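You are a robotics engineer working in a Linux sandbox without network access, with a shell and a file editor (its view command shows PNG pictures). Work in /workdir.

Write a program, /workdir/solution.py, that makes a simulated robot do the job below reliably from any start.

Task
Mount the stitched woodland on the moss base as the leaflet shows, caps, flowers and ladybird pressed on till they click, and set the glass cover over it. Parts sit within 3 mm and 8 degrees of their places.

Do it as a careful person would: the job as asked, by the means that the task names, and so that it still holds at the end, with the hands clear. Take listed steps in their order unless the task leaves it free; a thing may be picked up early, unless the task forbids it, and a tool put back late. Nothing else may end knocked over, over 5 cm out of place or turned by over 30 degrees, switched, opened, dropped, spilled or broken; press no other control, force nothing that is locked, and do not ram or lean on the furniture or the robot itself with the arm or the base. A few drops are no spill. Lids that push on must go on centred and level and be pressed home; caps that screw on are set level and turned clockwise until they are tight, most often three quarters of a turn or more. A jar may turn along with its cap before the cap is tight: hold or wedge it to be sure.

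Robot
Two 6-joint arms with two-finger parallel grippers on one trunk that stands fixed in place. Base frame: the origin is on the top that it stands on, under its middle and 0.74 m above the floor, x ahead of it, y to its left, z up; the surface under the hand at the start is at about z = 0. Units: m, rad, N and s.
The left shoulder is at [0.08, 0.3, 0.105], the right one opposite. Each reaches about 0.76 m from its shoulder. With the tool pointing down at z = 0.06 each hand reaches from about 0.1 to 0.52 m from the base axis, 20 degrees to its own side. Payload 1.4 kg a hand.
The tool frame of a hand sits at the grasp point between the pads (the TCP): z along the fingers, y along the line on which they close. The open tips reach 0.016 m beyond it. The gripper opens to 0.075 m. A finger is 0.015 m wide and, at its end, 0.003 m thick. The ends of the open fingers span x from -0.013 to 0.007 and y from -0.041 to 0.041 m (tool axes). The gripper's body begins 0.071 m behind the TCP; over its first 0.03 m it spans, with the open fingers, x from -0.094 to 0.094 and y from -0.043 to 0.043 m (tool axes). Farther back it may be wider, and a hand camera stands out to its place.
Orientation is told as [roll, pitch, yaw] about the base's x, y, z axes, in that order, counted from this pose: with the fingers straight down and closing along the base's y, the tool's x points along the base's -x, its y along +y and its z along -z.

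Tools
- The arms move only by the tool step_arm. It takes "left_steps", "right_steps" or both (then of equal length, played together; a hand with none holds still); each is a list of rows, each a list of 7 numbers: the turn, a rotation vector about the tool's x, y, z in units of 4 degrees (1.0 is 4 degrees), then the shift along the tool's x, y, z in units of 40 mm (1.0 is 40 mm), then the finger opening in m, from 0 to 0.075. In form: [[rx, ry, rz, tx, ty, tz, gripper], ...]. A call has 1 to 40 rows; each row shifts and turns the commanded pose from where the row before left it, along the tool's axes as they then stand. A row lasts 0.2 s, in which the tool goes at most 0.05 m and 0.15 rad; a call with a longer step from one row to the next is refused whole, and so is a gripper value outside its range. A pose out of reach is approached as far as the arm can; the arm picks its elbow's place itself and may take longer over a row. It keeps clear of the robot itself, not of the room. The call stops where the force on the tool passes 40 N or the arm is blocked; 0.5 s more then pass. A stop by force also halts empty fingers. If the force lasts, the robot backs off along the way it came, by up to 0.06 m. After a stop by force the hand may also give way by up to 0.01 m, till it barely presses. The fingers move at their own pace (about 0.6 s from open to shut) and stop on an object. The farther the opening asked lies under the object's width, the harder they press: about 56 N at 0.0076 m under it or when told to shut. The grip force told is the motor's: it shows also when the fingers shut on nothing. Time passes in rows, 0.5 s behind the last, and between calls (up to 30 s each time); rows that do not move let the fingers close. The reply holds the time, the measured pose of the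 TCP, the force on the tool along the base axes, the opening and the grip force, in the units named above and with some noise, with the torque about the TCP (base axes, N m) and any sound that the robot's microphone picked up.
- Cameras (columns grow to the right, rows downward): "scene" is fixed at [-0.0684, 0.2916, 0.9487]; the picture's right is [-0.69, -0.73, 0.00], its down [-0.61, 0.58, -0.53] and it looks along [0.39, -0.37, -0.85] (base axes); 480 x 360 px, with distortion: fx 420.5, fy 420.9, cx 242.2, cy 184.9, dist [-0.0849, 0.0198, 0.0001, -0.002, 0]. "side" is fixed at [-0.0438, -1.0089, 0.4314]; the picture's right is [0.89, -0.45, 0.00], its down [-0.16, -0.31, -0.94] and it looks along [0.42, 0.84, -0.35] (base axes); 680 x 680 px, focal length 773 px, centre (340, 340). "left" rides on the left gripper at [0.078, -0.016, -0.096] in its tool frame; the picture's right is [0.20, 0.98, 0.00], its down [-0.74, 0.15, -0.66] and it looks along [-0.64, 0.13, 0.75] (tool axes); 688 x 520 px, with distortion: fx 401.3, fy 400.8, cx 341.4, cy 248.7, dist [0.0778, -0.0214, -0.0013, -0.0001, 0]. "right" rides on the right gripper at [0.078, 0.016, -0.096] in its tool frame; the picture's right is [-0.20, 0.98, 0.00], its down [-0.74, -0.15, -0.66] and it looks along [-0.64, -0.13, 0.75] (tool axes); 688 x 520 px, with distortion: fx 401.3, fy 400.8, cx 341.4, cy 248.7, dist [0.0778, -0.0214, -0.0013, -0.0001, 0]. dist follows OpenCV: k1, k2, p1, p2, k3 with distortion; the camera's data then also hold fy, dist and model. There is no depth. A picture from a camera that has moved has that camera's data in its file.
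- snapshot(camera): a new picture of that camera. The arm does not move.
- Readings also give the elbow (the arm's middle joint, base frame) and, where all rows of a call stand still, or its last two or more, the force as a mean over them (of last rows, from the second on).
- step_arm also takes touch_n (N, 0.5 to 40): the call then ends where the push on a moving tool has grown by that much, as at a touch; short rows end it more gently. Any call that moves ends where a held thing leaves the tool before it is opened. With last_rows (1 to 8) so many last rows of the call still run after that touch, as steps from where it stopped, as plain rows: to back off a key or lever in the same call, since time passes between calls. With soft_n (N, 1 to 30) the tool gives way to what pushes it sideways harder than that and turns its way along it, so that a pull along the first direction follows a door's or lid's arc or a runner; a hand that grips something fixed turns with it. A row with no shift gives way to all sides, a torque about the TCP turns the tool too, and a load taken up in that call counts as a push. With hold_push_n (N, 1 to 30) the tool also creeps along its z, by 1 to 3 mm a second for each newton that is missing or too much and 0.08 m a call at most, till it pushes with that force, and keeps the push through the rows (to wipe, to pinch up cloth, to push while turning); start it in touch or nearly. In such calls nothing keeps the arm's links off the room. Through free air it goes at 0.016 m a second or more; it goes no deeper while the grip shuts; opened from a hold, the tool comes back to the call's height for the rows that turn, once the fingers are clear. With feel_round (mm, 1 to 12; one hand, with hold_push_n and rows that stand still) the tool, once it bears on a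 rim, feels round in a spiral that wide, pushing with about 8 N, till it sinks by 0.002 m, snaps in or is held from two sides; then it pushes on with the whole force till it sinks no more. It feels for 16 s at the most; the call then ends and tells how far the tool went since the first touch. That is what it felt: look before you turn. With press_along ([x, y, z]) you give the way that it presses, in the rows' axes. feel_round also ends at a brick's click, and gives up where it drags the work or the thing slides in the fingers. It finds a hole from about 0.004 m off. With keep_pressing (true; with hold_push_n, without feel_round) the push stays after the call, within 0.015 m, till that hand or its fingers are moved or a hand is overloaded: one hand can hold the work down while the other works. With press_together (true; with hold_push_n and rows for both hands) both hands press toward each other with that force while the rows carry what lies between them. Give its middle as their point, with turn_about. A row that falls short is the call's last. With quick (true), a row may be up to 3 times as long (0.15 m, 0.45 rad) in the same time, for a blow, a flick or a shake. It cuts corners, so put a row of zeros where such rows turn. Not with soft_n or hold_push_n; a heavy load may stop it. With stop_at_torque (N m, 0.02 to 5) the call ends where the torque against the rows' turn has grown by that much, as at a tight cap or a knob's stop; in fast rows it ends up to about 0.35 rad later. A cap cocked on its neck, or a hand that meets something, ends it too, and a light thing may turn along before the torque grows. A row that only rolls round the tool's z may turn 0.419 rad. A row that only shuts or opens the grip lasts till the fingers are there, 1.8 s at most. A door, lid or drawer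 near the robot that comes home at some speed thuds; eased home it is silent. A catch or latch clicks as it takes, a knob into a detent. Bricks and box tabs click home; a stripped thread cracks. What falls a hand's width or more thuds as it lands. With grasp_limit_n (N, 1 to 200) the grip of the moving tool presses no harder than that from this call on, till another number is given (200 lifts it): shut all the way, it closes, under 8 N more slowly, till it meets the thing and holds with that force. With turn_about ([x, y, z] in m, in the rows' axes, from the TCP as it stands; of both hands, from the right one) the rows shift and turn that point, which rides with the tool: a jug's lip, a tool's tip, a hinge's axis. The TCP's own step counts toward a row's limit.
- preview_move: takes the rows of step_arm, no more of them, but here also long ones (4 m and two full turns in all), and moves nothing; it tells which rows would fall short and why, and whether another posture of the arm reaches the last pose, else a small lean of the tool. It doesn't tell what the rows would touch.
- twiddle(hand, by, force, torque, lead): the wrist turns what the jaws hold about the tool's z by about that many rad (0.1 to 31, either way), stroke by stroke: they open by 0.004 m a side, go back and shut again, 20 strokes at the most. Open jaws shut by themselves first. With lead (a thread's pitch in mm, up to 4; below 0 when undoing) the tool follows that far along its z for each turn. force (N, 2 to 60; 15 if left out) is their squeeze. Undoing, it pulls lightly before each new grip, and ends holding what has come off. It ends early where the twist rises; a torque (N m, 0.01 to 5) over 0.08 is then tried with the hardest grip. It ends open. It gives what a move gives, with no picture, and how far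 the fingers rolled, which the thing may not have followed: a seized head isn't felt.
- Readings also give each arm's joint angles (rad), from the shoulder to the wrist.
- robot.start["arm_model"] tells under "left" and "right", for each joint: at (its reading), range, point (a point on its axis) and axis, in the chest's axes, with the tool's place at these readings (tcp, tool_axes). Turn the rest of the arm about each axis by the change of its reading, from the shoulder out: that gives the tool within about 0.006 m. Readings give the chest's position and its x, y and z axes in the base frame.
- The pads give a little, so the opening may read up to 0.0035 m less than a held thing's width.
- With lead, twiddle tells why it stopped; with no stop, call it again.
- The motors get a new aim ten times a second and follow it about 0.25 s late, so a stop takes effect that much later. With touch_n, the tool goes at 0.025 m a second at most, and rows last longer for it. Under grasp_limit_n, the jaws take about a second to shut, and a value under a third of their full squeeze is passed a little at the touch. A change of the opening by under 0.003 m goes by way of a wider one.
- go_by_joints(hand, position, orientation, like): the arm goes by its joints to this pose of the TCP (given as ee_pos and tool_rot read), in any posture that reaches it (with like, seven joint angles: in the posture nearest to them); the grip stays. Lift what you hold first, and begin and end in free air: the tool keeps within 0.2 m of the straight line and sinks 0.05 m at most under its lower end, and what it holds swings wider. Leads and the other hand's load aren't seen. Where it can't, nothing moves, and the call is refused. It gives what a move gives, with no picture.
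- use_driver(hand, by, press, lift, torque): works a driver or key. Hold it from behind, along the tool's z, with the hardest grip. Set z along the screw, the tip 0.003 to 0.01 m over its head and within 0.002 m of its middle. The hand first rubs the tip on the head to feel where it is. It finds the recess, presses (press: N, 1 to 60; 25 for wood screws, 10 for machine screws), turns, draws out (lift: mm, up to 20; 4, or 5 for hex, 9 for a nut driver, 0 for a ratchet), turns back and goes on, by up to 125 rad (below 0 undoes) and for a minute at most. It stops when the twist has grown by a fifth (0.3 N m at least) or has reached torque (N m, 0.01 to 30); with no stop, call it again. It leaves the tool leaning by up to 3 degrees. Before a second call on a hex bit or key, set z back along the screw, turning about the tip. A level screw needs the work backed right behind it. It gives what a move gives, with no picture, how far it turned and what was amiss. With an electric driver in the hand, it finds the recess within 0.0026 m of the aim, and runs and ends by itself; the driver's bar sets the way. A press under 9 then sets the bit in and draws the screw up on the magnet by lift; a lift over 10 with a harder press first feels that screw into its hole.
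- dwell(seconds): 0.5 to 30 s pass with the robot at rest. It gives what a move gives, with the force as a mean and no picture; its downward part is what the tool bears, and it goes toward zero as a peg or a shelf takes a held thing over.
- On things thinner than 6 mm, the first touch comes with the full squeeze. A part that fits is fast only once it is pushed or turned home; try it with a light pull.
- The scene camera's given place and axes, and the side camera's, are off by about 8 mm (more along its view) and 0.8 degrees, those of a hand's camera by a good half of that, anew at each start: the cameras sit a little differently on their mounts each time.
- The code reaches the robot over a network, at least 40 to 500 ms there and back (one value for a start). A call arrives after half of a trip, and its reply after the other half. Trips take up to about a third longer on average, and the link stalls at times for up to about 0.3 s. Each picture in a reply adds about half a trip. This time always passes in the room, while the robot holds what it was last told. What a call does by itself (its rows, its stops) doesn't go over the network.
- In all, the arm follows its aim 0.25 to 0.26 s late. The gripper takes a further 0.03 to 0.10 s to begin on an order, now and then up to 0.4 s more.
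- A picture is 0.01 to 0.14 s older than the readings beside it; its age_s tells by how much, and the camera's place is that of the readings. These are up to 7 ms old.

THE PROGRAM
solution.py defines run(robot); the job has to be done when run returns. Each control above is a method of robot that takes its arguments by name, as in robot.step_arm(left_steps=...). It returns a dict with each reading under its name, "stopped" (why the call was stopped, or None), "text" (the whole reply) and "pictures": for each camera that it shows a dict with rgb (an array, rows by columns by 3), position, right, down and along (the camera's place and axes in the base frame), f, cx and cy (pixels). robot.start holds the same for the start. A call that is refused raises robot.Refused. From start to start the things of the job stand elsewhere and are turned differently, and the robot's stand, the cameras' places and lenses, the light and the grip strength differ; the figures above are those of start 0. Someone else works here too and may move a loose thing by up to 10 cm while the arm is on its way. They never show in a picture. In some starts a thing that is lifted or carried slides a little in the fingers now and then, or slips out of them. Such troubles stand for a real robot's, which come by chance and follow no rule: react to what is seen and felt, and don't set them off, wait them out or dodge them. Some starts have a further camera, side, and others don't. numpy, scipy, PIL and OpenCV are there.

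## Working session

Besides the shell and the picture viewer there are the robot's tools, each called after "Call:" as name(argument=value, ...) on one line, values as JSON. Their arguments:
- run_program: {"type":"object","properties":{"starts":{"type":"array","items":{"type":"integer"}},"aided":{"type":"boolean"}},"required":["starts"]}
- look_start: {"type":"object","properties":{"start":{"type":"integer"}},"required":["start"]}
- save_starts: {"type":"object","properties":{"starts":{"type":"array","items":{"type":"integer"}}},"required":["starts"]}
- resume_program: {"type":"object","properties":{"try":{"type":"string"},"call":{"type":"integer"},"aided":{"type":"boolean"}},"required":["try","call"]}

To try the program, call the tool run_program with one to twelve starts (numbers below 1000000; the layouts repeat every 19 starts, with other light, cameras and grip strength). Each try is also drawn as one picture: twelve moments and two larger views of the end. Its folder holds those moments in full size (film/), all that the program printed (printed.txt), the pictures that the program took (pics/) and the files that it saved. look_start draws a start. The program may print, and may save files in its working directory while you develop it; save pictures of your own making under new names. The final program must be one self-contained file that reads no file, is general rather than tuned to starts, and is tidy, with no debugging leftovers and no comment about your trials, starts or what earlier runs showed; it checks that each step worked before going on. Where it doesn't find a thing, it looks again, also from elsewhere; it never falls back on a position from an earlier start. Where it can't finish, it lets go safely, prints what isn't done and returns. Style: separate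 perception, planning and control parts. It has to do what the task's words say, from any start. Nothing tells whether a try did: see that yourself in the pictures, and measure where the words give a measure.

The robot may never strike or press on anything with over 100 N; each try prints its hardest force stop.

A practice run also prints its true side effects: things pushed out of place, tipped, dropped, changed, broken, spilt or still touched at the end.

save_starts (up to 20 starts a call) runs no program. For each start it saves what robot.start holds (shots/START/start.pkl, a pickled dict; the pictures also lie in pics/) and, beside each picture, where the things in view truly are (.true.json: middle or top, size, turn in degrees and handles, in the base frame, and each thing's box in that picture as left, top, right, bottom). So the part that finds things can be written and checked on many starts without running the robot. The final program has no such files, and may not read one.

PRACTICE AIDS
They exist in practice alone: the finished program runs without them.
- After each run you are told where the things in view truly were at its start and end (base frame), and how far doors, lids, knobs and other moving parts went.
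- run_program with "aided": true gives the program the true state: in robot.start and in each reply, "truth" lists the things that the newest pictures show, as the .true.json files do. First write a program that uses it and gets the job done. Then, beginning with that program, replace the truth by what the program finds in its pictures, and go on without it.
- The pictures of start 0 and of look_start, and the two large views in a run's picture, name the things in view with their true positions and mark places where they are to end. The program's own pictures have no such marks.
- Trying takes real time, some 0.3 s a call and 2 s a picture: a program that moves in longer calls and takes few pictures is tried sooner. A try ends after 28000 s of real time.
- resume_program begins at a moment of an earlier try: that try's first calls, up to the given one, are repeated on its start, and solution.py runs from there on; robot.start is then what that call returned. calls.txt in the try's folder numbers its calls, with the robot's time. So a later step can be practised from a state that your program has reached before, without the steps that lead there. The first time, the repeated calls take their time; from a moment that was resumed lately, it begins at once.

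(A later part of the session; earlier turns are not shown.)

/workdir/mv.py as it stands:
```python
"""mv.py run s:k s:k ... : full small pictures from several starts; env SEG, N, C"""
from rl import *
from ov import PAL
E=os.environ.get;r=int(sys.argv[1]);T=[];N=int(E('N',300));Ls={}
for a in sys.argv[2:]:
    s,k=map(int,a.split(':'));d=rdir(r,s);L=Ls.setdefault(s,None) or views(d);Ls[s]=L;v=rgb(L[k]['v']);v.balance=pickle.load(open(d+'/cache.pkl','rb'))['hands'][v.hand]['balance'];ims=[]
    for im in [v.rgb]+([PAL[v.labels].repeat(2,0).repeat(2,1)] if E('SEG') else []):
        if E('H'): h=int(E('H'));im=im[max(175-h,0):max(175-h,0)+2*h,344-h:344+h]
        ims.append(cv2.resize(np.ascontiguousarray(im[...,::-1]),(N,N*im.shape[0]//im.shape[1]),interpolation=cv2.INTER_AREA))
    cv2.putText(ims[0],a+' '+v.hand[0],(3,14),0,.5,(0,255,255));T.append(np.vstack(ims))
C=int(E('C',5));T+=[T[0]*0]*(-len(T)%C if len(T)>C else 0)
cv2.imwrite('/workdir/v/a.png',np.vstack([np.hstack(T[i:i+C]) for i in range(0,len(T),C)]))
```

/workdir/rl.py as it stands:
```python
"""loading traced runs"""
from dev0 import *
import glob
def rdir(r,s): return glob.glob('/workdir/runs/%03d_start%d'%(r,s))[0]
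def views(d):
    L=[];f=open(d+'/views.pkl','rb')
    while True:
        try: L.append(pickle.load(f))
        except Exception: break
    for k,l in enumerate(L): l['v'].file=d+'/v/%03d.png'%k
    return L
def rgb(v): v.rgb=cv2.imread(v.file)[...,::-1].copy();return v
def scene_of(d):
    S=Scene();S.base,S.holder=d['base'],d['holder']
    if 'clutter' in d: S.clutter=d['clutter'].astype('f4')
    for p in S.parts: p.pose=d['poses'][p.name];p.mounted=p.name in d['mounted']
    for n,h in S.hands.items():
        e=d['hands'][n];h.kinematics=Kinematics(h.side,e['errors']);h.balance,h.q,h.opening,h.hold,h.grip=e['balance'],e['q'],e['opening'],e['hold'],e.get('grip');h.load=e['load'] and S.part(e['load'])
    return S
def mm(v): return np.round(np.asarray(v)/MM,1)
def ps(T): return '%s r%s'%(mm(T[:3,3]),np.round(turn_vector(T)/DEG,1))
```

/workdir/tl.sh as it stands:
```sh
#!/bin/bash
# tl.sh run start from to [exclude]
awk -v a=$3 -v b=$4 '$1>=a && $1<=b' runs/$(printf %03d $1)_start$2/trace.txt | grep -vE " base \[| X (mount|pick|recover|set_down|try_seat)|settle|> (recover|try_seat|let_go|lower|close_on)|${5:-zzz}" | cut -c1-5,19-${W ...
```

```bash
cd /workdir && W=150 ./tl.sh 29 83 500 560 "travel|look" ; W=150 ./tl.sh 29 82 148 215 "travel|look"
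```

```text
 500 glance_at_base off [-1.3 4.4 9.8] T [-1.5 5.3 12.5] tilt 3
 500 correct_by_touch hold [1.3 -0.2 -1.7] r[-1. -2. -0.9] off [-3.1 4.2 11.8]
 501 dip -6.0 F[1.7 -0.9 -0.8] w4.4 off [-2.6 4.8 18.4]
 502 glance_at_base off [-3. 4.2 18.1] T [-2.5 5.4 18.5] tilt 2
 502 measure_load 0.70/0.70 hold [1.3 0. -1.7] r[-0.5 -1.8 -1. ] off [-3.1 4. 18.1] T [-2.5 5.4 18.5] tilt 2
 503 glide miss [-0.2 0.3 1.7] F[4.9 -5.9 2. ] w4.4 off [0.1 -0.2 17.8]
 504 glance_at_base off [-0.9 -0.1 17.4] T [-0. 0.2 17.5] tilt 2
 504 measure_load 0.58/0.58 hold [1.1 -0. -1.7] r[-0.8 -1.4 -0.6] off [-1. 0.2 17.4] T [-0. 0.2 17.5] tilt 2
 511 dip 20.6 F[-3.3 6.4 -0.2] w4.4 off [1.4 0.8 9. ]
 512 press 13 F[-1. 1.5 11.8] w4.4 off [-0.3 -0.3 -1.5] 
 513 relax off [1.7 0.7 1. ]
 514 glance_at_base off [1. -0.1 0.9] T [3.1 0.9 1.5] tilt 3
 515 press 23 F[-1.6 2.7 22.8] w4.4 off [-0.4 -4.9 -5.3] 
 515 = True
 516 relax off [2.3 -2.5 1. ]
 517 seated True short fern 0.64 [-0. -0. -0.] r[0. 0. 0.] T [1. 0.1 1.5] tilt 0
 518 glance_at_base 
 518 > check_seated 
 522 X check_seated Lost the short fern does not sit in its place
 522 PRINT Setback: the short fern does not sit in its place.
 522 > seek ['short fern']
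 551 = [('short fern', '[350. -99. 23.6] r[0.1 -0.3 -98.3]')]
 551 seated False short fern 0.37 [-0.8 1.9 0.8] r[-0. 0. -14.4] T [0.7 -0.4 1.5] tilt 0
 551 plan short fern cost 2.7 right 5/48/-20 pick 
 551 > pick ('right', 'short fern', '[350. -99. 23.6] r[0.1 -0.3 -98.3]')
 557 confirm short fern 0.73 [4.3 1. 0.2] r[-0. -0.1 13. ]
 558 glide miss [-0.2 -1.1 -0.1] F[-0.2 -1.1 1.5] w23.8 
 558 reach_round d [0. 0. 0.] 0.73
 559 = F[-0.1 -1.8 1. ] w4.4
 559 plan short fern cost 1.5 right 5/48/-20 
 559 > mount ('right', 'short fern')
 560 relax off [-0.8 7.6 0.9]
 149 glide miss [-1. -0.3 -0.7] F[0.3 -0.3 -1.4] w35.7 
 149 seated True outer acorn 0.71 [-0. 0. -0.] r[0. 0. 0.] T [0.4 -0.8 -0. ] tilt 0
 150 glance_at_base 
 150 > check_seated 
 150 seated True outer acorn 0.87 [0.1 -0.1 1.2] r[0.3 -0.1 0. ] T [0.4 -0.8 -0. ] tilt 0
 150 plan snail cost 8.4 left 14/1/80 pick takers
 150 > pick ('left', 'snail', '[199.7 24.9 7.5] r[63.9 -75.7 -63.6]')
 154 confirm snail 0.64 [0.9 0.9 -1.2] r[0.1 0.4 -0.4]
 155 glide miss [-0.6 -2.2 19.3] F[0.7 -0.8 17.4] w22.7 
 156 glide miss [0.7 -0.1 -1.1] F[0.8 0.9 -1.6] w22.7 
 156 PRINT Setback: the left hand came down on something by the snail.
 156 > seek ['snail']
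 162 = [('snail', '[198.3 26.6 5.5] r[67.7 -66.8 -68.7]')]
 162 seated False snail 0.77 [-148.6 -67.4 -34. ] r[87.7 0.5 1.7] T [-147.1 -68.8 -32.9] tilt 90
 162 plan snail cost 10.2 left 14/1/80 pick takers
 162 > pick ('left', 'snail', '[198.3 26.6 5.5] r[67.7 -66.8 -68.7]')
 165 confirm snail 0.75 [-0.8 -0.1 1.6] r[0. -0.1 0.7]
 166 glide miss [-3.3 -1.9 16.3] F[1.2 -1.5 14.7] w23.5 
 167 glide miss [-0.5 -1.6 -0.5] F[-0.8 3.6 -1.8] w23.8 
 167 PRINT Setback: the left hand came down on something by the snail.
 167 > seek ['snail']
 173 = [('snail', '[197.4 27.5 7.1] r[71.6 -66.1 -69.8]')]
 173 seated False snail 0.69 [-149.3 -68.3 -33. ] r[89.5 3.5 -0.4] T [-147.1 -68.8 -32.9] tilt 90
 173 plan snail cost 11.2 left 14/2/90 pick takers
 173 > pick ('left', 'snail', '[197.4 27.5 7.1] r[71.6 -66.1 -69.8]')
 176 confirm snail 0.71 [0.1 -0.2 0.5] r[-0. -0.1 -0.2]
 177 glide miss [-3.3 2.3 6.2] F[0.5 -0.1 7.2] w23.8 
 183 reach_round d [0.8 -1. -0.4] 0.59
 190 = F[-1.2 0.2 0.4] w13.0
 191 glide miss [2.8 -0.9 -0.7] F[0.7 -1.8 -1.4] w13.0 
 192 measure_load 0.51/0.51 hold [0.2 -1.3 1.5] r[23.9 5.9 -0.5] T [-146.1 -69.8 -3.9] tilt 79
 192 plan snail cost 5.4 left 14/1/84 takers
 192 > hand_over left
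 197 measure_load 0.57/0.57 hold [1.4 -0.4 0.7] r[34.7 10.7 -3.8] T [-35.7 18. 125.1] tilt 26
 197 X hand_over Trouble the snail has swung round in the left hand
 197 PRINT Setback: the snail has swung round in the left hand.
 198 > put_away left
 198 > set_down left
 198 > set_down left
 198 > set_down left
 198 > set_down left
 198 > set_down left
 202 glide miss [2.2 -2.9 11.9] F[-5.6 10. 14.6] w3.7 
 203 relax 
 205 glide miss [-0.4 -0.4 0.1] F[1.5 -0.3 -2.3] w27.8 
 206 confirm snail 0.72 [-3.4 5.5 -0.2] r[0.1 -0.3 -1.3]
 206 plan snail cost 10.4 left 14/1/80 pick takers
 206 > pick ('left', 'snail', '[120.4 51.6 6.7] r[46.8 94.1 92.1]')
 209 confirm snail 0.76 [-1.9 -1.5 -0.2] r[0.1 -0. -0.1]
 210 glide miss [0.2 2. 6.9] F[0.2 -0.2 10.4] w24.5 
 212 reach_round d [1.2 0.2 0.4] 0.58
```

```bash
cd /workdir && grep -E "^ (429|432|453|494) .*look" runs/029_start85/trace.txt; grep -E "^ (518|52[0-9]) .*look" runs/029_start83/trace.txt; SEG=1 H=170 N=250 C=6 python3 mv.py 29 85:124 85:126 85:130 85:144 83:153 83:154
```

```text
 429  874.0   133   look left #123
 432  885.0   134    look right #124
 453  912.4   138    look right #130
 494  971.2   146    look right #143
 518 1033.1   155   look left #153
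 520 1040.2   155    look right #154
 522 1048.2   156    look right #155
 524 1056.1   156    look right #156
 526 1059.3   156    look right #157
 528 1062.7   157    look right #158
```

View /workdir/v/a.png

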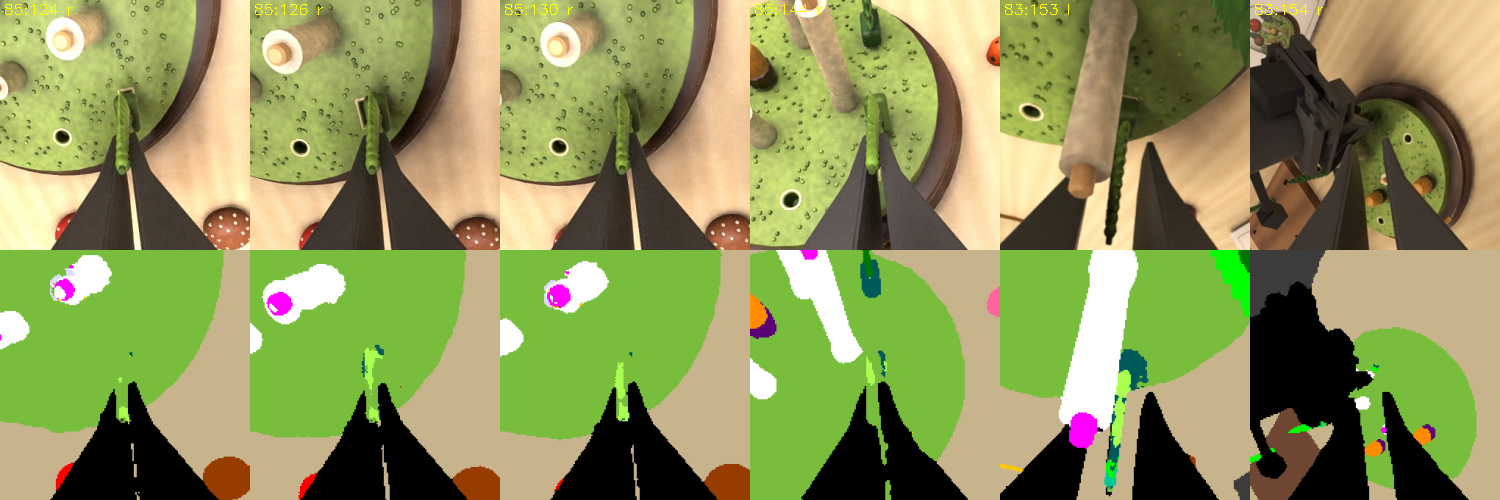

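```bash
cd /workdir && cat src/75_watching.py src/38_segmenter.py
```

```text
# =============================================================================================
# Control: looking for things with the hands' cameras
# =============================================================================================

# Postures of the left arm, high over everything, in which its camera covers the table.
SURVEY = np.array([(swivel, *rest) for swivels, rest in (
    ((0.75, 1.5), (-0.12, 1.44, 1.45, 0, 0)),
    ((1.35, 0.6, -0.15, -0.9), (0.03, 1.28, 1.45, -0.7, -1.65)),
    ((0, -0.75), (-0.12, 1.44, 1.45, 0, 0)),
    ((-1.3, -0.55, 0.2, 0.95), (-0.08, 1.45, 1.42, 0.85, 1.7))) for swivel in swivels])


def liking_for(elevation, others):
    """Rates lines of sight: short, near the elevation, and across the other ones."""
    def liking(lines):
        alike = abs(unit(lines) @ unit(np.reshape(others, (-1, 3))).T) ** 3
        return (-4 * norm(lines, axis=1) - 1.5 * abs(np.arcsin(unit(lines)[:, 2]) - elevation)
                - alike.max(1, initial=0) - 0.2 * alike.sum(1))
    return liking


class Watcher:
    """Keeps the scene true to what the cameras see."""

    def __init__(self, scene, arms):
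        self.scene, self.arms = scene, arms
        self.moss = None

    def survey(self):
        """Calibrates the arms and finds everything."""
        scene, views, tips = self.scene, [], []
        scene.set_clutter(unknown_clutter())
        for arm in self.arms:
            arm.follow([arm.aim - [0, 0.5, 0.05, 0, 0, 0]])
            tips.append(arm.look())
            self.arms.park(arm)
            tips.append(arm.look())
        for arm in self.arms:
            arm.set_fingers(0)
            own = list(self.sweep(arm))
            arm.hand.balance = colour_balance([view.rgb for view in own])
            for view in own:
                view.balance = arm.hand.balance
            views += own
        self.calibrate(views, tips)
        scene.set_clutter(map_clutter(views))
        self.seek_loose_things(views)
        scene.set_clutter(map_clutter(views))

    def sweep(self, arm):
        for q in mirrored(arm.side, SURVEY):
            self.arms.go(arm, q)
            yield arm.look()

    def calibrate(self, views, tips):
        """Looks at the empty base from many sides and fits the errors of both arms."""
        near = guess_place(views, BASE, BASE_HEIGHT, BASE_RADIUS)
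        if near is None:
            raise Trouble("the moss base is not in sight")
        calibration = Calibration()
        for view in views:
            calibration.add(view, near)
        for arm in self.arms:
            arm.set_fingers(FULL_OPENING)
            lines = []
            while len(lines) < (6 if calibration.sightings(arm.name) >= 5 else 12) and \
                    self.arms.aim_camera(arm, near[None], liking_for(0.9, lines), (0.2, 0.6)):
                views.append(arm.look())
                tips.append(views[-1])
                calibration.add(views[-1], near)
                lines.append(views[-1].eye - near)
            arm.set_fingers(0)
            self.arms.park(arm)
        if not all(map(calibration.sightings, SIDES)):
            raise Trouble("the sockets of the moss base are not in sight")
        calibration.finish(tips)
        self.scene.base, self.moss = calibration.base, learn_moss(calibration)
        for arm in self.arms:
            arm.hand.kinematics = calibration.arms[arm.name]
        for view in views:
            view.shed()

    def look_at(self, point, views, parts, distances=(0.2, 0.6)):
        """A new view of the point, from another side than the views; None if there is none.

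        The parts are those that are looked for, and so do not count as being in the way.
        """
        lines = [view.eye - point for view in views if view.material_at(view.project(point)) != ROBOT]
        targets, liking = point[None] + 0.02 * Z, liking_for(1.0, lines)
        arms = sorted(self.arms, key=lambda arm: norm(point - swivel_point(arm.side)))
        for squint, arm in itertools.product((0, 0.4), arms):
            if arm.hand.load is None and self.arms.aim_camera(arm, targets, liking, distances,
                                                              parts, squint=squint):
                return arm.look()
        return None

    def seek(self, parts, views, near=None, patience=14):
        """Looks about until the parts are found and seen from sides that differ enough."""
        scene, tried = self.scene, []
        scene.sought = parts
        while True:
            for part in parts:
                part.pose = None
            hints = find_parts(scene, parts, views, 0.52 - 0.015 * len(tried)) if views else []
            parts = [part for part in parts
                     if part.pose is None or not is_well_seen(part, views)]
            if not parts or len(tried) >= patience:
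                break
            hints += [part.middle for part in parts if part.pose is not None]
            for _ in range(1 if hints else 2):
                tried.append(next_place(scene, views, hints, tried, near))
                view = self.look_at(tried[-1], views, parts)
                views += [view.shed()] if view else []
        scene.sought = []

    def seek_loose_things(self, views):
        scene = self.scene
        scene.holder = find_holder(views)
        self.seek([part for part in scene.parts if not part.mounted and part not in scene.loads()],
                  views)

    def seek_again(self, part):
        """Looks for a lost part round where it last was; once that has failed, all over the table."""
        if part.pose is not None:
            self.seek([part], [], part.middle * [1, 1, 0])
        else:
            self.seek_loose_things([view.shed() for arm in self.arms if arm.hand.load is None
                                    for view in self.sweep(arm)])
        part.mounted = self.scene.is_seated(part)

    def confirm(self, part, view, doubt=NEARLY_KNOWN):
        """Refits a resting part in a new view."""
        shape = self.scene.exposed(part.shape, part.pose)
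        seen = fit_pose(shape, [view], part.pose, doubt)
        if agreement(shape, [view], seen) < 0.35 or is_reversed(shape, [view], seen):
            raise Lost(f"the {part.name} is not where it was", part)
        twin = mistaken_for(self.scene, part, [view], seen)
        if twin:
            part.pose, twin.pose = twin.pose, seen
            raise Lost(f"the {twin.name} was taken for the {part.name}", part)
        part.pose = seen

    def check_on(self, part):
        """Goes to see whether a resting part is still there."""
        view = self.look_at(part.pose[:3, 3], [], [part], (0.25, 0.6))
        if view:
            self.confirm(part, view)

    def shows_seated(self, part, view):
        """Whether the view shows the part sitting in its place; if so, it is refitted there."""
        shape, view.doubt = part.shape.without_foot, 0.3
        is_cover = part.shape.kind == "cover"
        doubt = ON_PLINTH if is_cover else IN_SEAT
        seat = part.shape.nearest_alike(self.scene.seat(part), part.pose)
        seen = fit_pose(shape, [view], seat, doubt, seat, (4, 2, 1.5))
        shows = (agreement(shape, [view], seen) > 0.45
                 or (part.clicked or is_cover) and not is_absent(shape, [view], seat))
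        if not (shows and self.scene.is_seated(replace(part, pose=seen))):
            return False
        part.pose = fit_pose(shape, [view], seat, doubt * [1, 1, 0.05, 1, 1, 1], seat, (3, 1.5))
        return True

    def check_seated(self, part, view, more_looks=2):
        """Makes sure that a part that has been let go sits in its place."""
        views, part.mounted = [view], True
        while not self.shows_seated(part, views[-1]):
            views.append(len(views) <= more_looks and self.look_at(part.pose[:3, 3], views, [part]))
            if not views[-1]:
                part.mounted = False
                raise Lost(f"the {part.name} does not sit in its place", part)
            self.track_base(views[-1], self.scene.base)

    def inspect(self, parts):
        """Looks whether the mounted parts are all still there, and seeks those that are not."""
        views = []
        for _ in range(3):
            view = parts and self.look_at(np.mean([part.pose[:3, 3] for part in parts], 0), views,
                                          parts, (0.28, 0.6))
            if view and self.track_base(view, self.scene.base):
                views.append(view)
                parts = [part for part in parts if not self.shows_seated(replace(part), view)]
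        gone = [part for part in parts
                if views and is_absent(part.shape.without_foot, views, part.pose)]
        for part in gone:
            part.mounted = False
        for part in gone:
            self.seek_again(part)
        return all(part.mounted for part in gone)

    def check_cover(self, cover):
        """Makes sure, from two sides, that the cover's knob stands over the middle of the base."""
        lines, targets = [], apply(self.scene.seat(cover), [0 * Z, cover.shape.height * Z])
        for arm in self.arms:
            if self.arms.aim_camera(arm, targets, liking_for(0.8, lines), (0.3, 0.6),
                                    self.scene.parts):
                view = self.watch_base(arm)
                lines.append(view.eye - targets[0])
                if view.material_at(view.project(targets[1] - 0.012 * Z)) != ROBOT:
                    self.check_seated(cover, view, more_looks=0)

    def seek_base(self):
        """Finds the base anew, after it has been moved."""
        scene, views, near = self.scene, [], self.scene.base[:3, 3]
        for _ in range(6):
            view = self.look_at(near, views, scene.parts, (0.3, 0.6))
            if view:
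                views.append(view)
                place = guess_place(views, BASE, BASE_HEIGHT, BASE_RADIUS)
                near = near if place is None else place
                if self.track_base(view, scene.base) or self.track_base(view, shift(near)):
                    return
        raise BaseMoved("the moss base is not in sight")

    def track_base(self, view, guess):
        """Brings the base's pose up to date; False if the view does not show it near the guess."""
        pose = locate_base(view, guess, self.moss)
        if pose is not None:
            self.scene.move_base(pose)
        return pose is not None

    def glance_at_base(self, arm):
        view = arm.look()
        self.track_base(view, self.scene.base)
        return view

    def watch_base(self, arm):
        """A view of the base, which has to be about where it was."""
        view = self.glance_at_base(arm)
        if not may_show_base(view, self.scene.base):
            raise BaseMoved("the moss base is not where it was")
        return view

    def measure_load(self, hand, views):
        """Refits how the load lies in the hand, unless the views show it too poorly for that."""
        part, believed = hand.load, hand.tool @ hand.hold
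        for view in views:
            view.doubt = 8.0 if len(views) > 1 and view.hand != hand.name else 0.1
        pose, score = fit_held(hand, views)
        needed = min(0.75 * hand.certainty, agreement(part.shape, views, believed) + 0.2)
        if score > max(needed, 0.2):
            hand.hold, hand.certainty = inverse(hand.tool) @ pose, score
        elif is_absent(part.shape, views, believed):
            raise Slipped(f"the {part.name} has slipped in the {hand.name} hand")
        part.pose = hand.tool @ hand.hold

    def measure_cover(self, hand, view):
        """Refits, in a view from the other hand, how the cover hangs in this one."""
        cover = hand.load
        pose = fit_pose(cover.shape, [view], hand.tool @ hand.hold, HANGING,
                        reaches=(16, 12, 8, 4, 2, 2))
        if agreement(cover.shape, [view], pose) < 0.2:
            raise Slipped("the cover does not hang as it should")
        cover.pose, hand.hold = pose, inverse(hand.tool) @ pose


# =============================================================================================
# Perception: a small convolutional network that tells the material at each place of a picture
# =============================================================================================

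SEGMENTER_SHAPES = ((9, 12, 24), (1, 96, 32), (9, 32, 32), (1, 128, 48), (9, 48, 48), (9, 48, 48),
                    (1, 192, 40), (9, 40, 40), (9, 40, 40), (1, 40, 48), (9, 48, 48), (9, 48, 32),
                    (9, 32, 32), (9, 32, 24), (9, 24, 32), (1, 32, 24))


@lru_cache
def segmenter_layers():
    """Weights (taps, inputs, outputs) and biases of each layer."""
    stream = io.BytesIO(zlib.decompress(base64.b85decode("".join(SEGMENTER_WEIGHTS.split()))))
    layers = []
    for shape in SEGMENTER_SHAPES:
        scale, bias = np.frombuffer(stream.read(4 * shape[2]), "<f2").astype("f4").reshape(2, -1)
        weights = np.frombuffer(stream.read(np.prod(shape)), np.int8).reshape(shape)
        layers.append((weights * scale, bias))
    return layers


def colour_balance(pictures):
    """Gains that give the wooden table, which fills most of the pictures, a standard colour."""
    pixels = np.vstack([rgb[::8, ::8].reshape(-1, 3) for rgb in pictures]) + 1.0
    hues, hue = np.log(pixels[:, :2] / pixels[:, 1:]), (0.16, 0.28)
    for reach in (0.15, 0.07, 0.04, 0.04):
        wooden = (norm(hues - hue, axis=1) < reach) & (pixels[:, 0] > 110)
        hue = np.median(hues[wooden], 0)
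    return np.float32((180, 153, 117) / np.median(pixels[wooden], 0))


def convolve(image, weights, bias):
    if len(weights) == 1:
        return image @ weights[0] + bias
    windows = sliding_window_view(np.pad(image, ((1, 1), (1, 1), (0, 0))), (3, 3, image.shape[2]))
    result = np.empty(image.shape[:2] + bias.shape, np.float32)
    for row, out in zip(windows, result):
        np.add(row.reshape(len(row), -1) @ weights.reshape(-1, len(bias)), bias, out=out)
    return result


def segment(rgb):
    """The two likeliest materials of each 2x2 block of pixels, and their shares (of 255)."""
    layers = iter(segmenter_layers())

    def layer(image):
        image = convolve(image, *next(layers))
        return np.maximum(image, 0, out=image)

    def refine(image):
        return np.add(image, layer(image), out=image)

    def halve(image):
        rows, columns = image.shape[0] // 2, image.shape[1] // 2
        return image.reshape(rows, 2, columns, -1).swapaxes(1, 2).reshape(rows, columns, -1)

    def double(image):
        return image.repeat(2, 1).repeat(2, 0)

    height, width = rgb.shape[:2]
    padded = np.pad(rgb, ((0, -height % 16), (0, -width % 16), (0, 0)), "edge").astype(np.float32)
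    opponents = np.float32([[0.6, 3, 0], [0.6, -3, 3], [0.6, 0, -3]])
    fine = layer(halve((np.log(padded + 16) - 4.8) @ opponents))
    medium = refine(layer(halve(fine)))
    coarse = refine(refine(layer(halve(medium))))
    coarse += double(layer(refine(refine(layer(halve(coarse))))))
    medium += double(layer(refine(coarse)))
    fine += double(layer(refine(medium)))
    odds = convolve(layer(fine), *next(layers))[:height // 2, :width // 2]
    labels = [odds.argmax(-1, keepdims=True)]
    odds -= np.take_along_axis(odds, labels[0], -1)
    total = np.exp(np.maximum(odds, -30, out=odds), out=odds) @ np.ones((len(MATERIALS), 1), "f4")
    np.put_along_axis(odds, labels[0], 0, -1)
    labels.append(odds.argmax(-1, keepdims=True))
    shares = [255 / total, 255 / total * np.take_along_axis(odds, labels[1], -1)]
    return np.array(labels, np.uint8)[..., 0], np.rint(shares).astype(np.uint8)[..., 0]
```

```bash
cd /workdir && cat src/50_parts.py
```

```text
# =============================================================================================
# Perception: the poses of the parts
# =============================================================================================

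# How well a pose is known beforehand: shifts (mm) and turns (degrees) about x, y and z.
STANDING = np.array([30, 30, 3, 0.7, 0.7, 60])
LYING = np.array([30, 30, 3, 8, 8, 60])
NEARLY_KNOWN = np.array([4, 4, 0.6, 0.4, 0.4, 3])
CLOSE_AT_HAND = np.array([5, 5, 2, 0.4, 0.4, 3])
OFFERED = np.array([3, 3, 3, 0.5, 0.5, 0.5])
IN_HAND = np.array([2.5, 1, 0.1, 1, 2.5, 1])         # along the tool's axes
TIPPED = np.array([3, 2, 0.5, 8, 8, 1])              # along the tool's axes
PLAY = np.array([2, 2, 2, 0.01, 0.01, 0.01])
HANGING = np.array([8, 8, 4, 2, 2, 0.1])
IN_SEAT = np.array([0.3, 0.3, 3, 1.5, 1.5, 1.5])
ON_PLINTH = np.array([4, 4, 2, 0.1, 0.1, 0.1])
RING_HEIGHT, RING_THICKNESS = 2 * MM, 5.5 * MM


def ring_outline(view, pose):
    """The two edges of the cover's brass ring, in the form of outline()."""
    spokes = turn_z(np.arange(60) * np.pi / 30)[:, :3, 0]
    ring = spokes * COVER_RADIUS + Z * RING_HEIGHT
    across = unit(np.cross(np.cross(Z, spokes), ring - apply(inverse(pose), view.eye)))
    points = np.vstack([ring + side * across * RING_THICKNESS / 2 for side in (1, -1)])
    pixels = view.project(apply(pose, points))
    return (points, pixels, unit(pixels - np.roll(pixels, len(ring), 0)),
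            np.full(len(points), MATERIAL["brass"]))


def outline(view, shape, pose):
    """Points on the visible edges of a shape's pieces, their pixels, normals and materials."""
    if shape.kind == "cover":
        return ring_outline(view, pose)
    eye_height = apply(inverse(pose), view.eye)[2]
    pieces = []
    for material, corners in shape.pieces:
        pixels = view.project(apply(pose, corners))
        if not view.contains(pixels, -400).all():
            continue
        hull = cv2.convexHull(pixels.astype(np.float32), returnPoints=False)[:, 0]
        sides = pixels[np.roll(hull, -1)] - pixels[hull]
        normals = unit(sides[:, ::-1] * [1, -1])
        run = np.r_[0, np.cumsum(norm(sides, axis=1))]
        places = np.interp(np.arange(1, run[-1], 2 + run[-1] / 80), run, np.arange(len(run)))
        side, along = places.astype(int), places[:, None] % 1
        points = corners[hull[side]] * (1 - along) + corners[np.roll(hull, -1)[side]] * along
        depth = max(corners[:, 2].min() - eye_height, eye_height - corners[:, 2].max())
        pieces.append((material, depth, points, normals[side],
                       normals, np.sum(normals * pixels[hull], 1)))
    edges = [(np.zeros((0, 3)), np.zeros((0, 2)), np.zeros((0, 2)), np.zeros(0, int))]
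    for material, depth, points, normals, own, _ in pieces:
        pixels = view.project(apply(pose, points))
        shown = np.ones(len(points), bool)
        for other, other_depth, _, _, walls, offsets in pieces:
            if walls is not own and (other == material or other_depth < depth):
                shown &= ((pixels + normals) @ walls.T - offsets).max(1) > 0.5
                shown &= (pixels @ walls.T - offsets).max(1) > (0 if other == material else 1.5)
        edges.append((points[shown], pixels[shown], normals[shown], np.full(shown.sum(), material)))
    return [np.concatenate(column) for column in zip(*edges)]


def find_edges(view, shape, pose, reach):
    """How far out the picture has its edge at each point of the outline; NaN for no edge.

    Points at which something else may hide the shape are left out.
    """
    points, pixels, normals, materials = outline(view, shape, pose)
    steps = np.linspace(-reach, reach, 17)
    share = view.share(materials[:, None], pixels[:, None] + normals[:, None] * steps[:, None])
    inner, outer = share[:, :-1], share[:, 1:]
    places = steps[:-1] + (inner - 0.5) / np.maximum(inner - outer, 1e-3) * reach / 8
    places = np.where((inner >= 0.5) & (outer < 0.5), places, np.inf)
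    misses = np.take_along_axis(places, abs(places).argmin(1)[:, None], 1)[:, 0]
    found = np.isfinite(misses)
    beyond = view.material_at(pixels + normals * np.where(found, misses + 2.5, -1)[:, None])
    free = (beyond < ROBOT) | LOOK_ALIKES[materials].any(0)[beyond]
    return points[free], normals[free], np.where(found, misses, np.nan)[free]


def fit_pose(shape, views, guess, doubt, frame=None, reaches=(8, 4, 2, 2)):
    """The pose near the guess at which the shape's outline lies on the edges in the views.

    doubt is the spread of the guess along and about the axes of the frame, and reaches are how
    far (mm) edges are sought in each round.  Each view may be a little off as a whole, and its
    edges a little wide.
    """
    frame = shift(apply(guess, shape.middle)) if frame is None else frame
    pose, axes, pivot = guess, frame[:3, :3], apply(inverse(guess), frame[:3, 3])
    for reach in reaches:
        middle = apply(pose, pivot)
        so_far = np.r_[(middle - frame[:3, 3]) @ axes / MM,
                       turn_vector(pose @ inverse(guess)) @ axes / DEG, np.zeros(3 * len(views))]
        stiffness = np.r_[doubt, np.ravel([(view.doubt, view.doubt, 0.25) for view in views])] ** -2.0
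        slopes, misses, scales = [], [], []
        for k, view in enumerate(views):
            pixels = max(reach * MM * view.focal[0] / norm(middle - view.eye), 3)
            points, normals, miss = find_edges(view, shape, pose, pixels)
            found = ~np.isnan(miss)
            points, normals = apply(pose, points[found]), normals[found]
            moved = view.project(points[:, None] + np.eye(4, 3) * MM)
            gradient = np.einsum("nij,nj->ni", moved[:, :3] - moved[:, 3:], normals)
            slope = np.zeros((len(points), len(stiffness)))
            slope[:, :3] = gradient @ axes
            slope[:, 3:6] = np.cross(points - middle, gradient) @ axes * DEG / MM
            slope[:, 6 + 3 * k:9 + 3 * k] = np.c_[normals, np.ones(len(points))]
            slopes.append(slope)
            misses.append(miss[found])
            scales.append(np.full(len(points), pixels / 7))
        slope, miss, scale = map(np.concatenate, (slopes, misses, scales))
        move = np.zeros(len(stiffness))
        for leniency in (3, 1.5, 1, 1):
            weighted = slope.T / (1 + ((miss - slope @ move) / (leniency * scale)) ** 2)
            move = np.linalg.solve(weighted @ slope + np.diag(stiffness),
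                                   weighted @ miss - stiffness * so_far)
        pose = shift(axes @ move[:3] * MM) @ about(middle, turn(axes @ move[3:6] * DEG)) @ pose
    return pose


def agreement(shape, views, pose, lenient=False):
    """The share of the shape's outline that lies on edges in the views, from 0 to 1.

    If lenient, each view may show the shape some millimetres aside.
    """
    misses = []
    for view in views:
        seen = fit_pose(shape, [view], pose, PLAY, reaches=(7, 3, 2)) if lenient else pose
        reach = max(shape.roughness * view.focal[0] / norm(seen[:3, 3] - view.eye), 4)
        misses += list(find_edges(view, shape, seen, reach)[2] / reach)
    return np.nansum(1 - np.square(misses)) / (len(misses) + 5)


def is_absent(shape, views, pose):
    """Whether the views show mostly background where the shape should be.

    A fern is easily taken for the moss behind it, and the end of a peg for the holder.
    """
    points = apply(pose, shape.balls[:, :3])
    seen = np.array([view.material_at(view.project(points)) for view in views])
    end_on = unit(apply(inverse(pose), [view.eye for view in views]))[:, 2:] < -0.9
    background = seen < np.where(end_on, HOLDER, BASE if shape.kind == "fern" else ROBOT)
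    return np.mean(background) > 0.5 * np.mean(seen != ROBOT) + 0.1


def is_screened(shape, view, pose):
    """Whether something that is not of the kit hides the place of a shape that rests on the ground."""
    return np.mean(view.material_at(view.project(apply(pose, shape.balls[:, :3]))) == OTHER) > 0.3


def is_reversed(shape, views, pose):
    """Whether a lying rod fits the views clearly better with its ends exchanged."""
    if shape.kind not in ("stalk", "stem") or abs(pose[2, 2]) > 0.5:
        return False
    guess = about(apply(pose, shape.middle + 2.5 * MM * Z), turn_z(np.pi)) @ pose
    other = fit_pose(shape, views, guess, CLOSE_AT_HAND)
    return agreement(shape, views, other) > agreement(shape, views, pose) + 0.04


def mistaken_for(scene, part, views, pose):
    """A loose rod of another length that fits the views clearly better than this one; or None."""
    def score(other):
        shape = scene.exposed(other.shape, pose)
        seen = fit_pose(shape, views, pose, CLOSE_AT_HAND)
        return agreement(shape, views, seen) + 0.15 * (other is part)

    if part.shape.kind not in ("stalk", "stem"):
        return None
    best = max((other for other in scene.parts
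                if other.shape.kind == part.shape.kind and not other.mounted), key=score)
    return None if best is part else best


def fit_held(hand, views):
    """The pose of a hand's load, which may have slid or swung round, and its agreement.

    The outline of a squat part hardly shows how it is turned, so that takes strong evidence.
    """
    shape, tool, fits = hand.load.shape, hand.tool, []
    squat = shape.height < 0.044
    swings = DEG * np.array([0] if squat else [0, -12, 12, -25, 25, -45, 45, -70, 70])
    for slide, swing in itertools.product([0] if squat else [0, 8 * MM], swings):
        guess = shift(-Z * slide) @ tool @ about(PADS, turn_y(swing)) @ hand.hold
        doubt = IN_HAND * np.repeat([1, 0.15 if squat else 1], 3) + bool(slide or swing)
        pose = fit_pose(shape, views, guess, doubt, tool @ shift(PADS), (6, 3, 1.5, 1.5))
        score = agreement(shape, views, pose)
        fits.append((pose, score - 0.12 * bool(slide or swing) - 0.05 * abs(swing)))
        if fits[-1][1] > 0.5:
            break
    if squat:
        pose = fit_pose(shape, views, tool @ hand.hold, TIPPED, tool @ shift(PADS), (6, 3, 1.5, 1.5))
        fits.append((pose, agreement(shape, views, pose) - (0.23 if shape.is_round else 0.09)))
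    return max(fits, key=lambda fit: fit[1])


def clearest_views(views, shape, pose, count):
    """The views that show a place best, from directions that differ."""
    probes = apply(pose, shape.balls[:, :3])
    if shape.kind == "cover":
        probes = apply(pose, shape.corners[:24])
    lines = np.array([view.eye for view in views]) - probes.mean(0)
    worth = np.array([np.mean(view.material_at(view.project(probes)) != ROBOT) ** 2
                      for view in views]) / norm(lines, axis=1)
    chosen = []
    while len(chosen) < count and worth.max() > 0.05:
        best = worth.argmax()
        chosen.append(views[best])
        worth *= np.minimum(0.4 + angle_between(lines, lines[best]), 1)
        worth[best] = 0
    return chosen


def guess_poses(scene, shape, rest, views):
    """Rough poses of a shape, resting in the given way, that put it on patches of its materials."""
    material = [m for m, _ in shape.pieces if MATERIALS[m] not in ("wood", "brass")][-1]
    corners = np.vstack([corners for m, corners in shape.pieces if m == material])
    headings = 1 if abs(rest[2, 2]) > 0.99 and shape.is_round else 24
    turned = turn_z(np.arange(headings) * np.pi / 12) @ rest
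    centres, guesses = apply(turned, corners.mean(0)), []
    known = np.vstack([np.zeros(4)] + [placed(part.pose, part.shape.balls)
                                       for part in scene.resting() if part.seat is not None])
    for level in (0, HOLDER_HEIGHT, BASE_HEIGHT):
        for sunk in {0, PEG_LENGTH * (rest[2, 2] > 0.9 and level > 0 and shape.has_peg)}:
            spots = np.vstack([view.on_level(view.blobs[material], level - sunk + centres[0, 2])
                               for view in views])
            spots = spots[np.unique(np.rint(spots / (4 * MM)), axis=0, return_index=True)[1]]
            grounded = abs(scene.ground_distance(spots * [1, 1, 0] + Z * level)) < 0.012
            vacant = ball_gaps(np.pad(spots, ((0, 0), (0, 1))), known) > 0
            spots = spots[grounded & vacant & is_within_reach(spots)]
            guesses.append((shift(spots[:, None] - centres) @ turned).reshape(-1, 4, 4))
    guesses = np.concatenate(guesses)
    probes = [(m, c.mean(0) + 0.33 * np.ptp(c, axis=0) * way)
              for m, c in shape.pieces for way in (X, -X, Z, -Z)]
    materials, points = (np.array(column) for column in zip(*probes))
    points = apply(guesses, points)
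    own = np.isin(np.arange(len(MATERIALS)), materials)
    hits, looks = np.zeros(len(guesses)), np.full(len(guesses), len(probes) / 2)
    for view in views:
        near = view.contains(view.project(points[:, 0]), -60)
        seen = view.material_at(view.project(points[near]))
        hits[near] += own[seen].sum(1) + (seen == materials).sum(1)
        looks[near] += (own[seen] | (seen < ROBOT)).sum(1)
    score, best = hits / looks, []
    while len(best) < 8 and len(score) and score.max() > 0.6:
        k = score.argmax()
        best.append(guesses[k])
        apart = norm(points - points[k], axis=-1)[:, 2::4].max(1)
        score *= np.interp(apart, [7 * MM, 10 * MM, 0.02 + 0.3 * shape.height], [0, 0.7, 1])
    if shape.kind == "snail":
        best += [pose @ shift(-5 * MM * X) @ turn_z(np.pi) for pose in best[:2]]
    return best


def guess_cover(views):
    """The place on the table at which most brass lies on a circle of the cover's size."""
    pitch = 4 * MM
    votes = np.zeros((300, 600), np.float32)
    corner = np.array([-0.2, -1.2, 0])
    for view in views:
        pixels = 2 * np.argwhere(view.labels == MATERIAL["brass"])[:, ::-1] + 0.5
        cells = np.rint((view.on_level(pixels, RING_HEIGHT) - corner) / pitch)[:, :2]
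        cells = cells[np.all((cells >= 0) & (cells < votes.shape), 1)].astype(int)
        votes[cells[:, 0], cells[:, 1]] += 1
    ring = np.exp(-((norm(square_grid(0.11, pitch), axis=-1) - COVER_RADIUS) / pitch) ** 2)
    score = cv2.filter2D(np.sqrt(votes), -1, ring, borderType=cv2.BORDER_CONSTANT)
    return shift(corner + pitch * np.r_[np.unravel_index(score.argmax(), score.shape), 0])


def rate_guess(scene, part, views, guess, is_propped=False):
    """How surely, up to 1, the views show the part at rest near the guess; and its pose there."""
    shape, views = part.shape, clearest_views(views, part.shape, guess, 6)
    if not views:
        return 0.0, guess
    shown = scene.exposed(shape, guess)
    pose = fit_pose(shown, views, guess, STANDING if guess[2, 2] > 0.99 else LYING)
    corners = apply(pose, shown.corners)
    afloat = 0 if scene.is_engaged(replace(part, pose=pose)) else scene.ground_distance(corners).min()
    unstable = (afloat / 0.025) ** 2 + (angle_between(pose[2, :3], guess[2, :3]) / 1.2) ** 2
    if is_propped:
        unusual = 0.05 if abs(scene.table_room(corners)).min() < 3 * MM else 0.1
    else:
        unusual = 0.1 * (not shape.has_peg and pose[2, 2] < 0.98)
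    unlikely = unstable + unusual + 0.25 / len(views) ** 2 - 0.2 * (shape.kind == "cover")
    return agreement(shown, views, pose, lenient=True) - unlikely, pose


def candidate_poses(scene, part, views):
    """Scores and poses in which the views may show the part at rest."""
    def resting(rests, is_propped):
        return [rate_guess(scene, part, views, guess, is_propped)
                for rest in rests for guess in guess_poses(scene, part.shape, rest, views)]

    found = [rate_guess(scene, part, views, scene.seat(part))] if scene.has_seat(part) else []
    if part.shape.kind == "cover":
        return found + [rate_guess(scene, part, views, guess_cover(views))]
    found += resting(part.shape.rests, False)
    if all(score < 0.8 for score, _ in found):
        found += resting(part.shape.leanings, True)
    return found


def find_parts(scene, parts, views, least_score):
    """Gives those of the parts a pose that the views show resting somewhere.

    Returns the places where the others may be.
    """
    candidates = [(score, pose, part) for part in parts
                  for score, pose in candidate_poses(scene, part, views)]
    hints = {}
    for score, pose, part in sorted(candidates, key=lambda candidate: -candidate[0]):
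        if part.pose is None and score > 0.2 and not scene.is_taken(part, pose):
            if score > least_score:
                part.pose = pose
            else:
                hints.setdefault(part, apply(pose, part.shape.middle))
    return list(hints.values())


def is_well_seen(part, views):
    """Whether the views that agree on the part are near enough and far enough apart to fix it."""
    lines = [view.eye - part.middle for view in clearest_views(views, part.shape, part.pose, 6)
             if agreement(part.shape, [view], part.pose, lenient=True) > 0.3]
    knowledge = sum(((np.eye(3) - np.outer(unit(line), unit(line))) / (line @ line) for line in lines),
                    np.zeros((3, 3)))
    return np.linalg.eigvalsh(knowledge)[0] > 2
```

```bash
cd /workdir && cat > tmp/sw.py <<'EOF'
import re,glob,numpy as np
for d in sorted(glob.glob('runs/0[12]*_start*')):
    if int(d[5:8])<19: continue
    part='';last=None
    try: f=open(d+'/trace.txt')
    except: continue
    for l in f:
        m=re.search(r' plan (.*?) cost',l)
        if m: part=m.group(1)
        if re.search(r'> (pick|hand_over|close_on)',l): last=None
        m=re.search(r'measure_load (\S+)/(\S+) hold \[(.*?)\] r\[(.*?)\](.*)',l)
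        if m:
            r=np.array(m.group(4).split(),float);p=np.array(m.group(3).split(),float)
            if last is not None and np.linalg.norm(r-last[0])>6 and 'off' in m.group(5): print(d[5:],l.split()[0],part,'was %s now %s'%(last[2],m.group(1)),'swing %.0f'%np.linalg.norm(r-last[0]),re.sub(' +',' ',m.group(5)))
            last=(r,p,m.group(2))
EOF
python3 tmp/sw.py | cut -c1-140
```

```text
019_start30 231 short stalk was 0.00 now 0.27 swing 45  off [-11.5 -18.4 39.8] T [ 2.3 0.6 39.5] tilt 3
022_start54 454 tall fern was 0.77 now 0.77 swing 7  off [ 0.2 -4.7 15.6] T [ 2.2 -4.3 16.5] tilt 1
023_start66 469 short fern was 0.55 now 0.47 swing 44  off [31.8 -8. 24.1] T [ 1.5 2.2 11.5] tilt 1
023_start69 184 snail was 0.71 now 0.69 swing 18  off [ 7. -1.7 21.1] T [ 1.3 -3.9 20.1] tilt 18
023_start69 708 brown cap was 0.85 now 0.44 swing 25  off [ 12.5 -11.9 31.9] T [ 15.3 -10. 37.2] tilt 8
023_start73 105 inner acorn was 0.26 now 0.59 swing 8  off [ 5.2 0.6 27.4] T [ 1.6 -0.5 28. ] tilt 6
029_start79 174 snail was 0.49 now 0.51 swing 8  off [-5.2 3. 26.6] T [-3.6 2.8 26.1] tilt 9
029_start83 243 snail was 0.61 now 0.67 swing 10  off [-5.5 2.9 22.3] T [-4.7 1.3 29.1] tilt 1
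029_start85 453 short fern was 0.26 now 0.34 swing 12  off [15.3 -5.6 6.5] T [-2.3 -0.3 14.5] tilt 2
029_start85 477 short fern was 0.38 now 0.40 swing 7  off [-9.6 1.3 18.1] T [-2.5 1.7 14.5] tilt 12
029_start85 479 short fern was 0.40 now 0.36 swing 42  off [40.8 -5.6 13.9] T [ 4.6 1.5 12.5] tilt 6
029_start86 290 medium stalk was 0.42 now 0.61 swing 11  off [ 9.8 -5.7 28.4] T [ 5. -3.9 27.5] tilt 16
```

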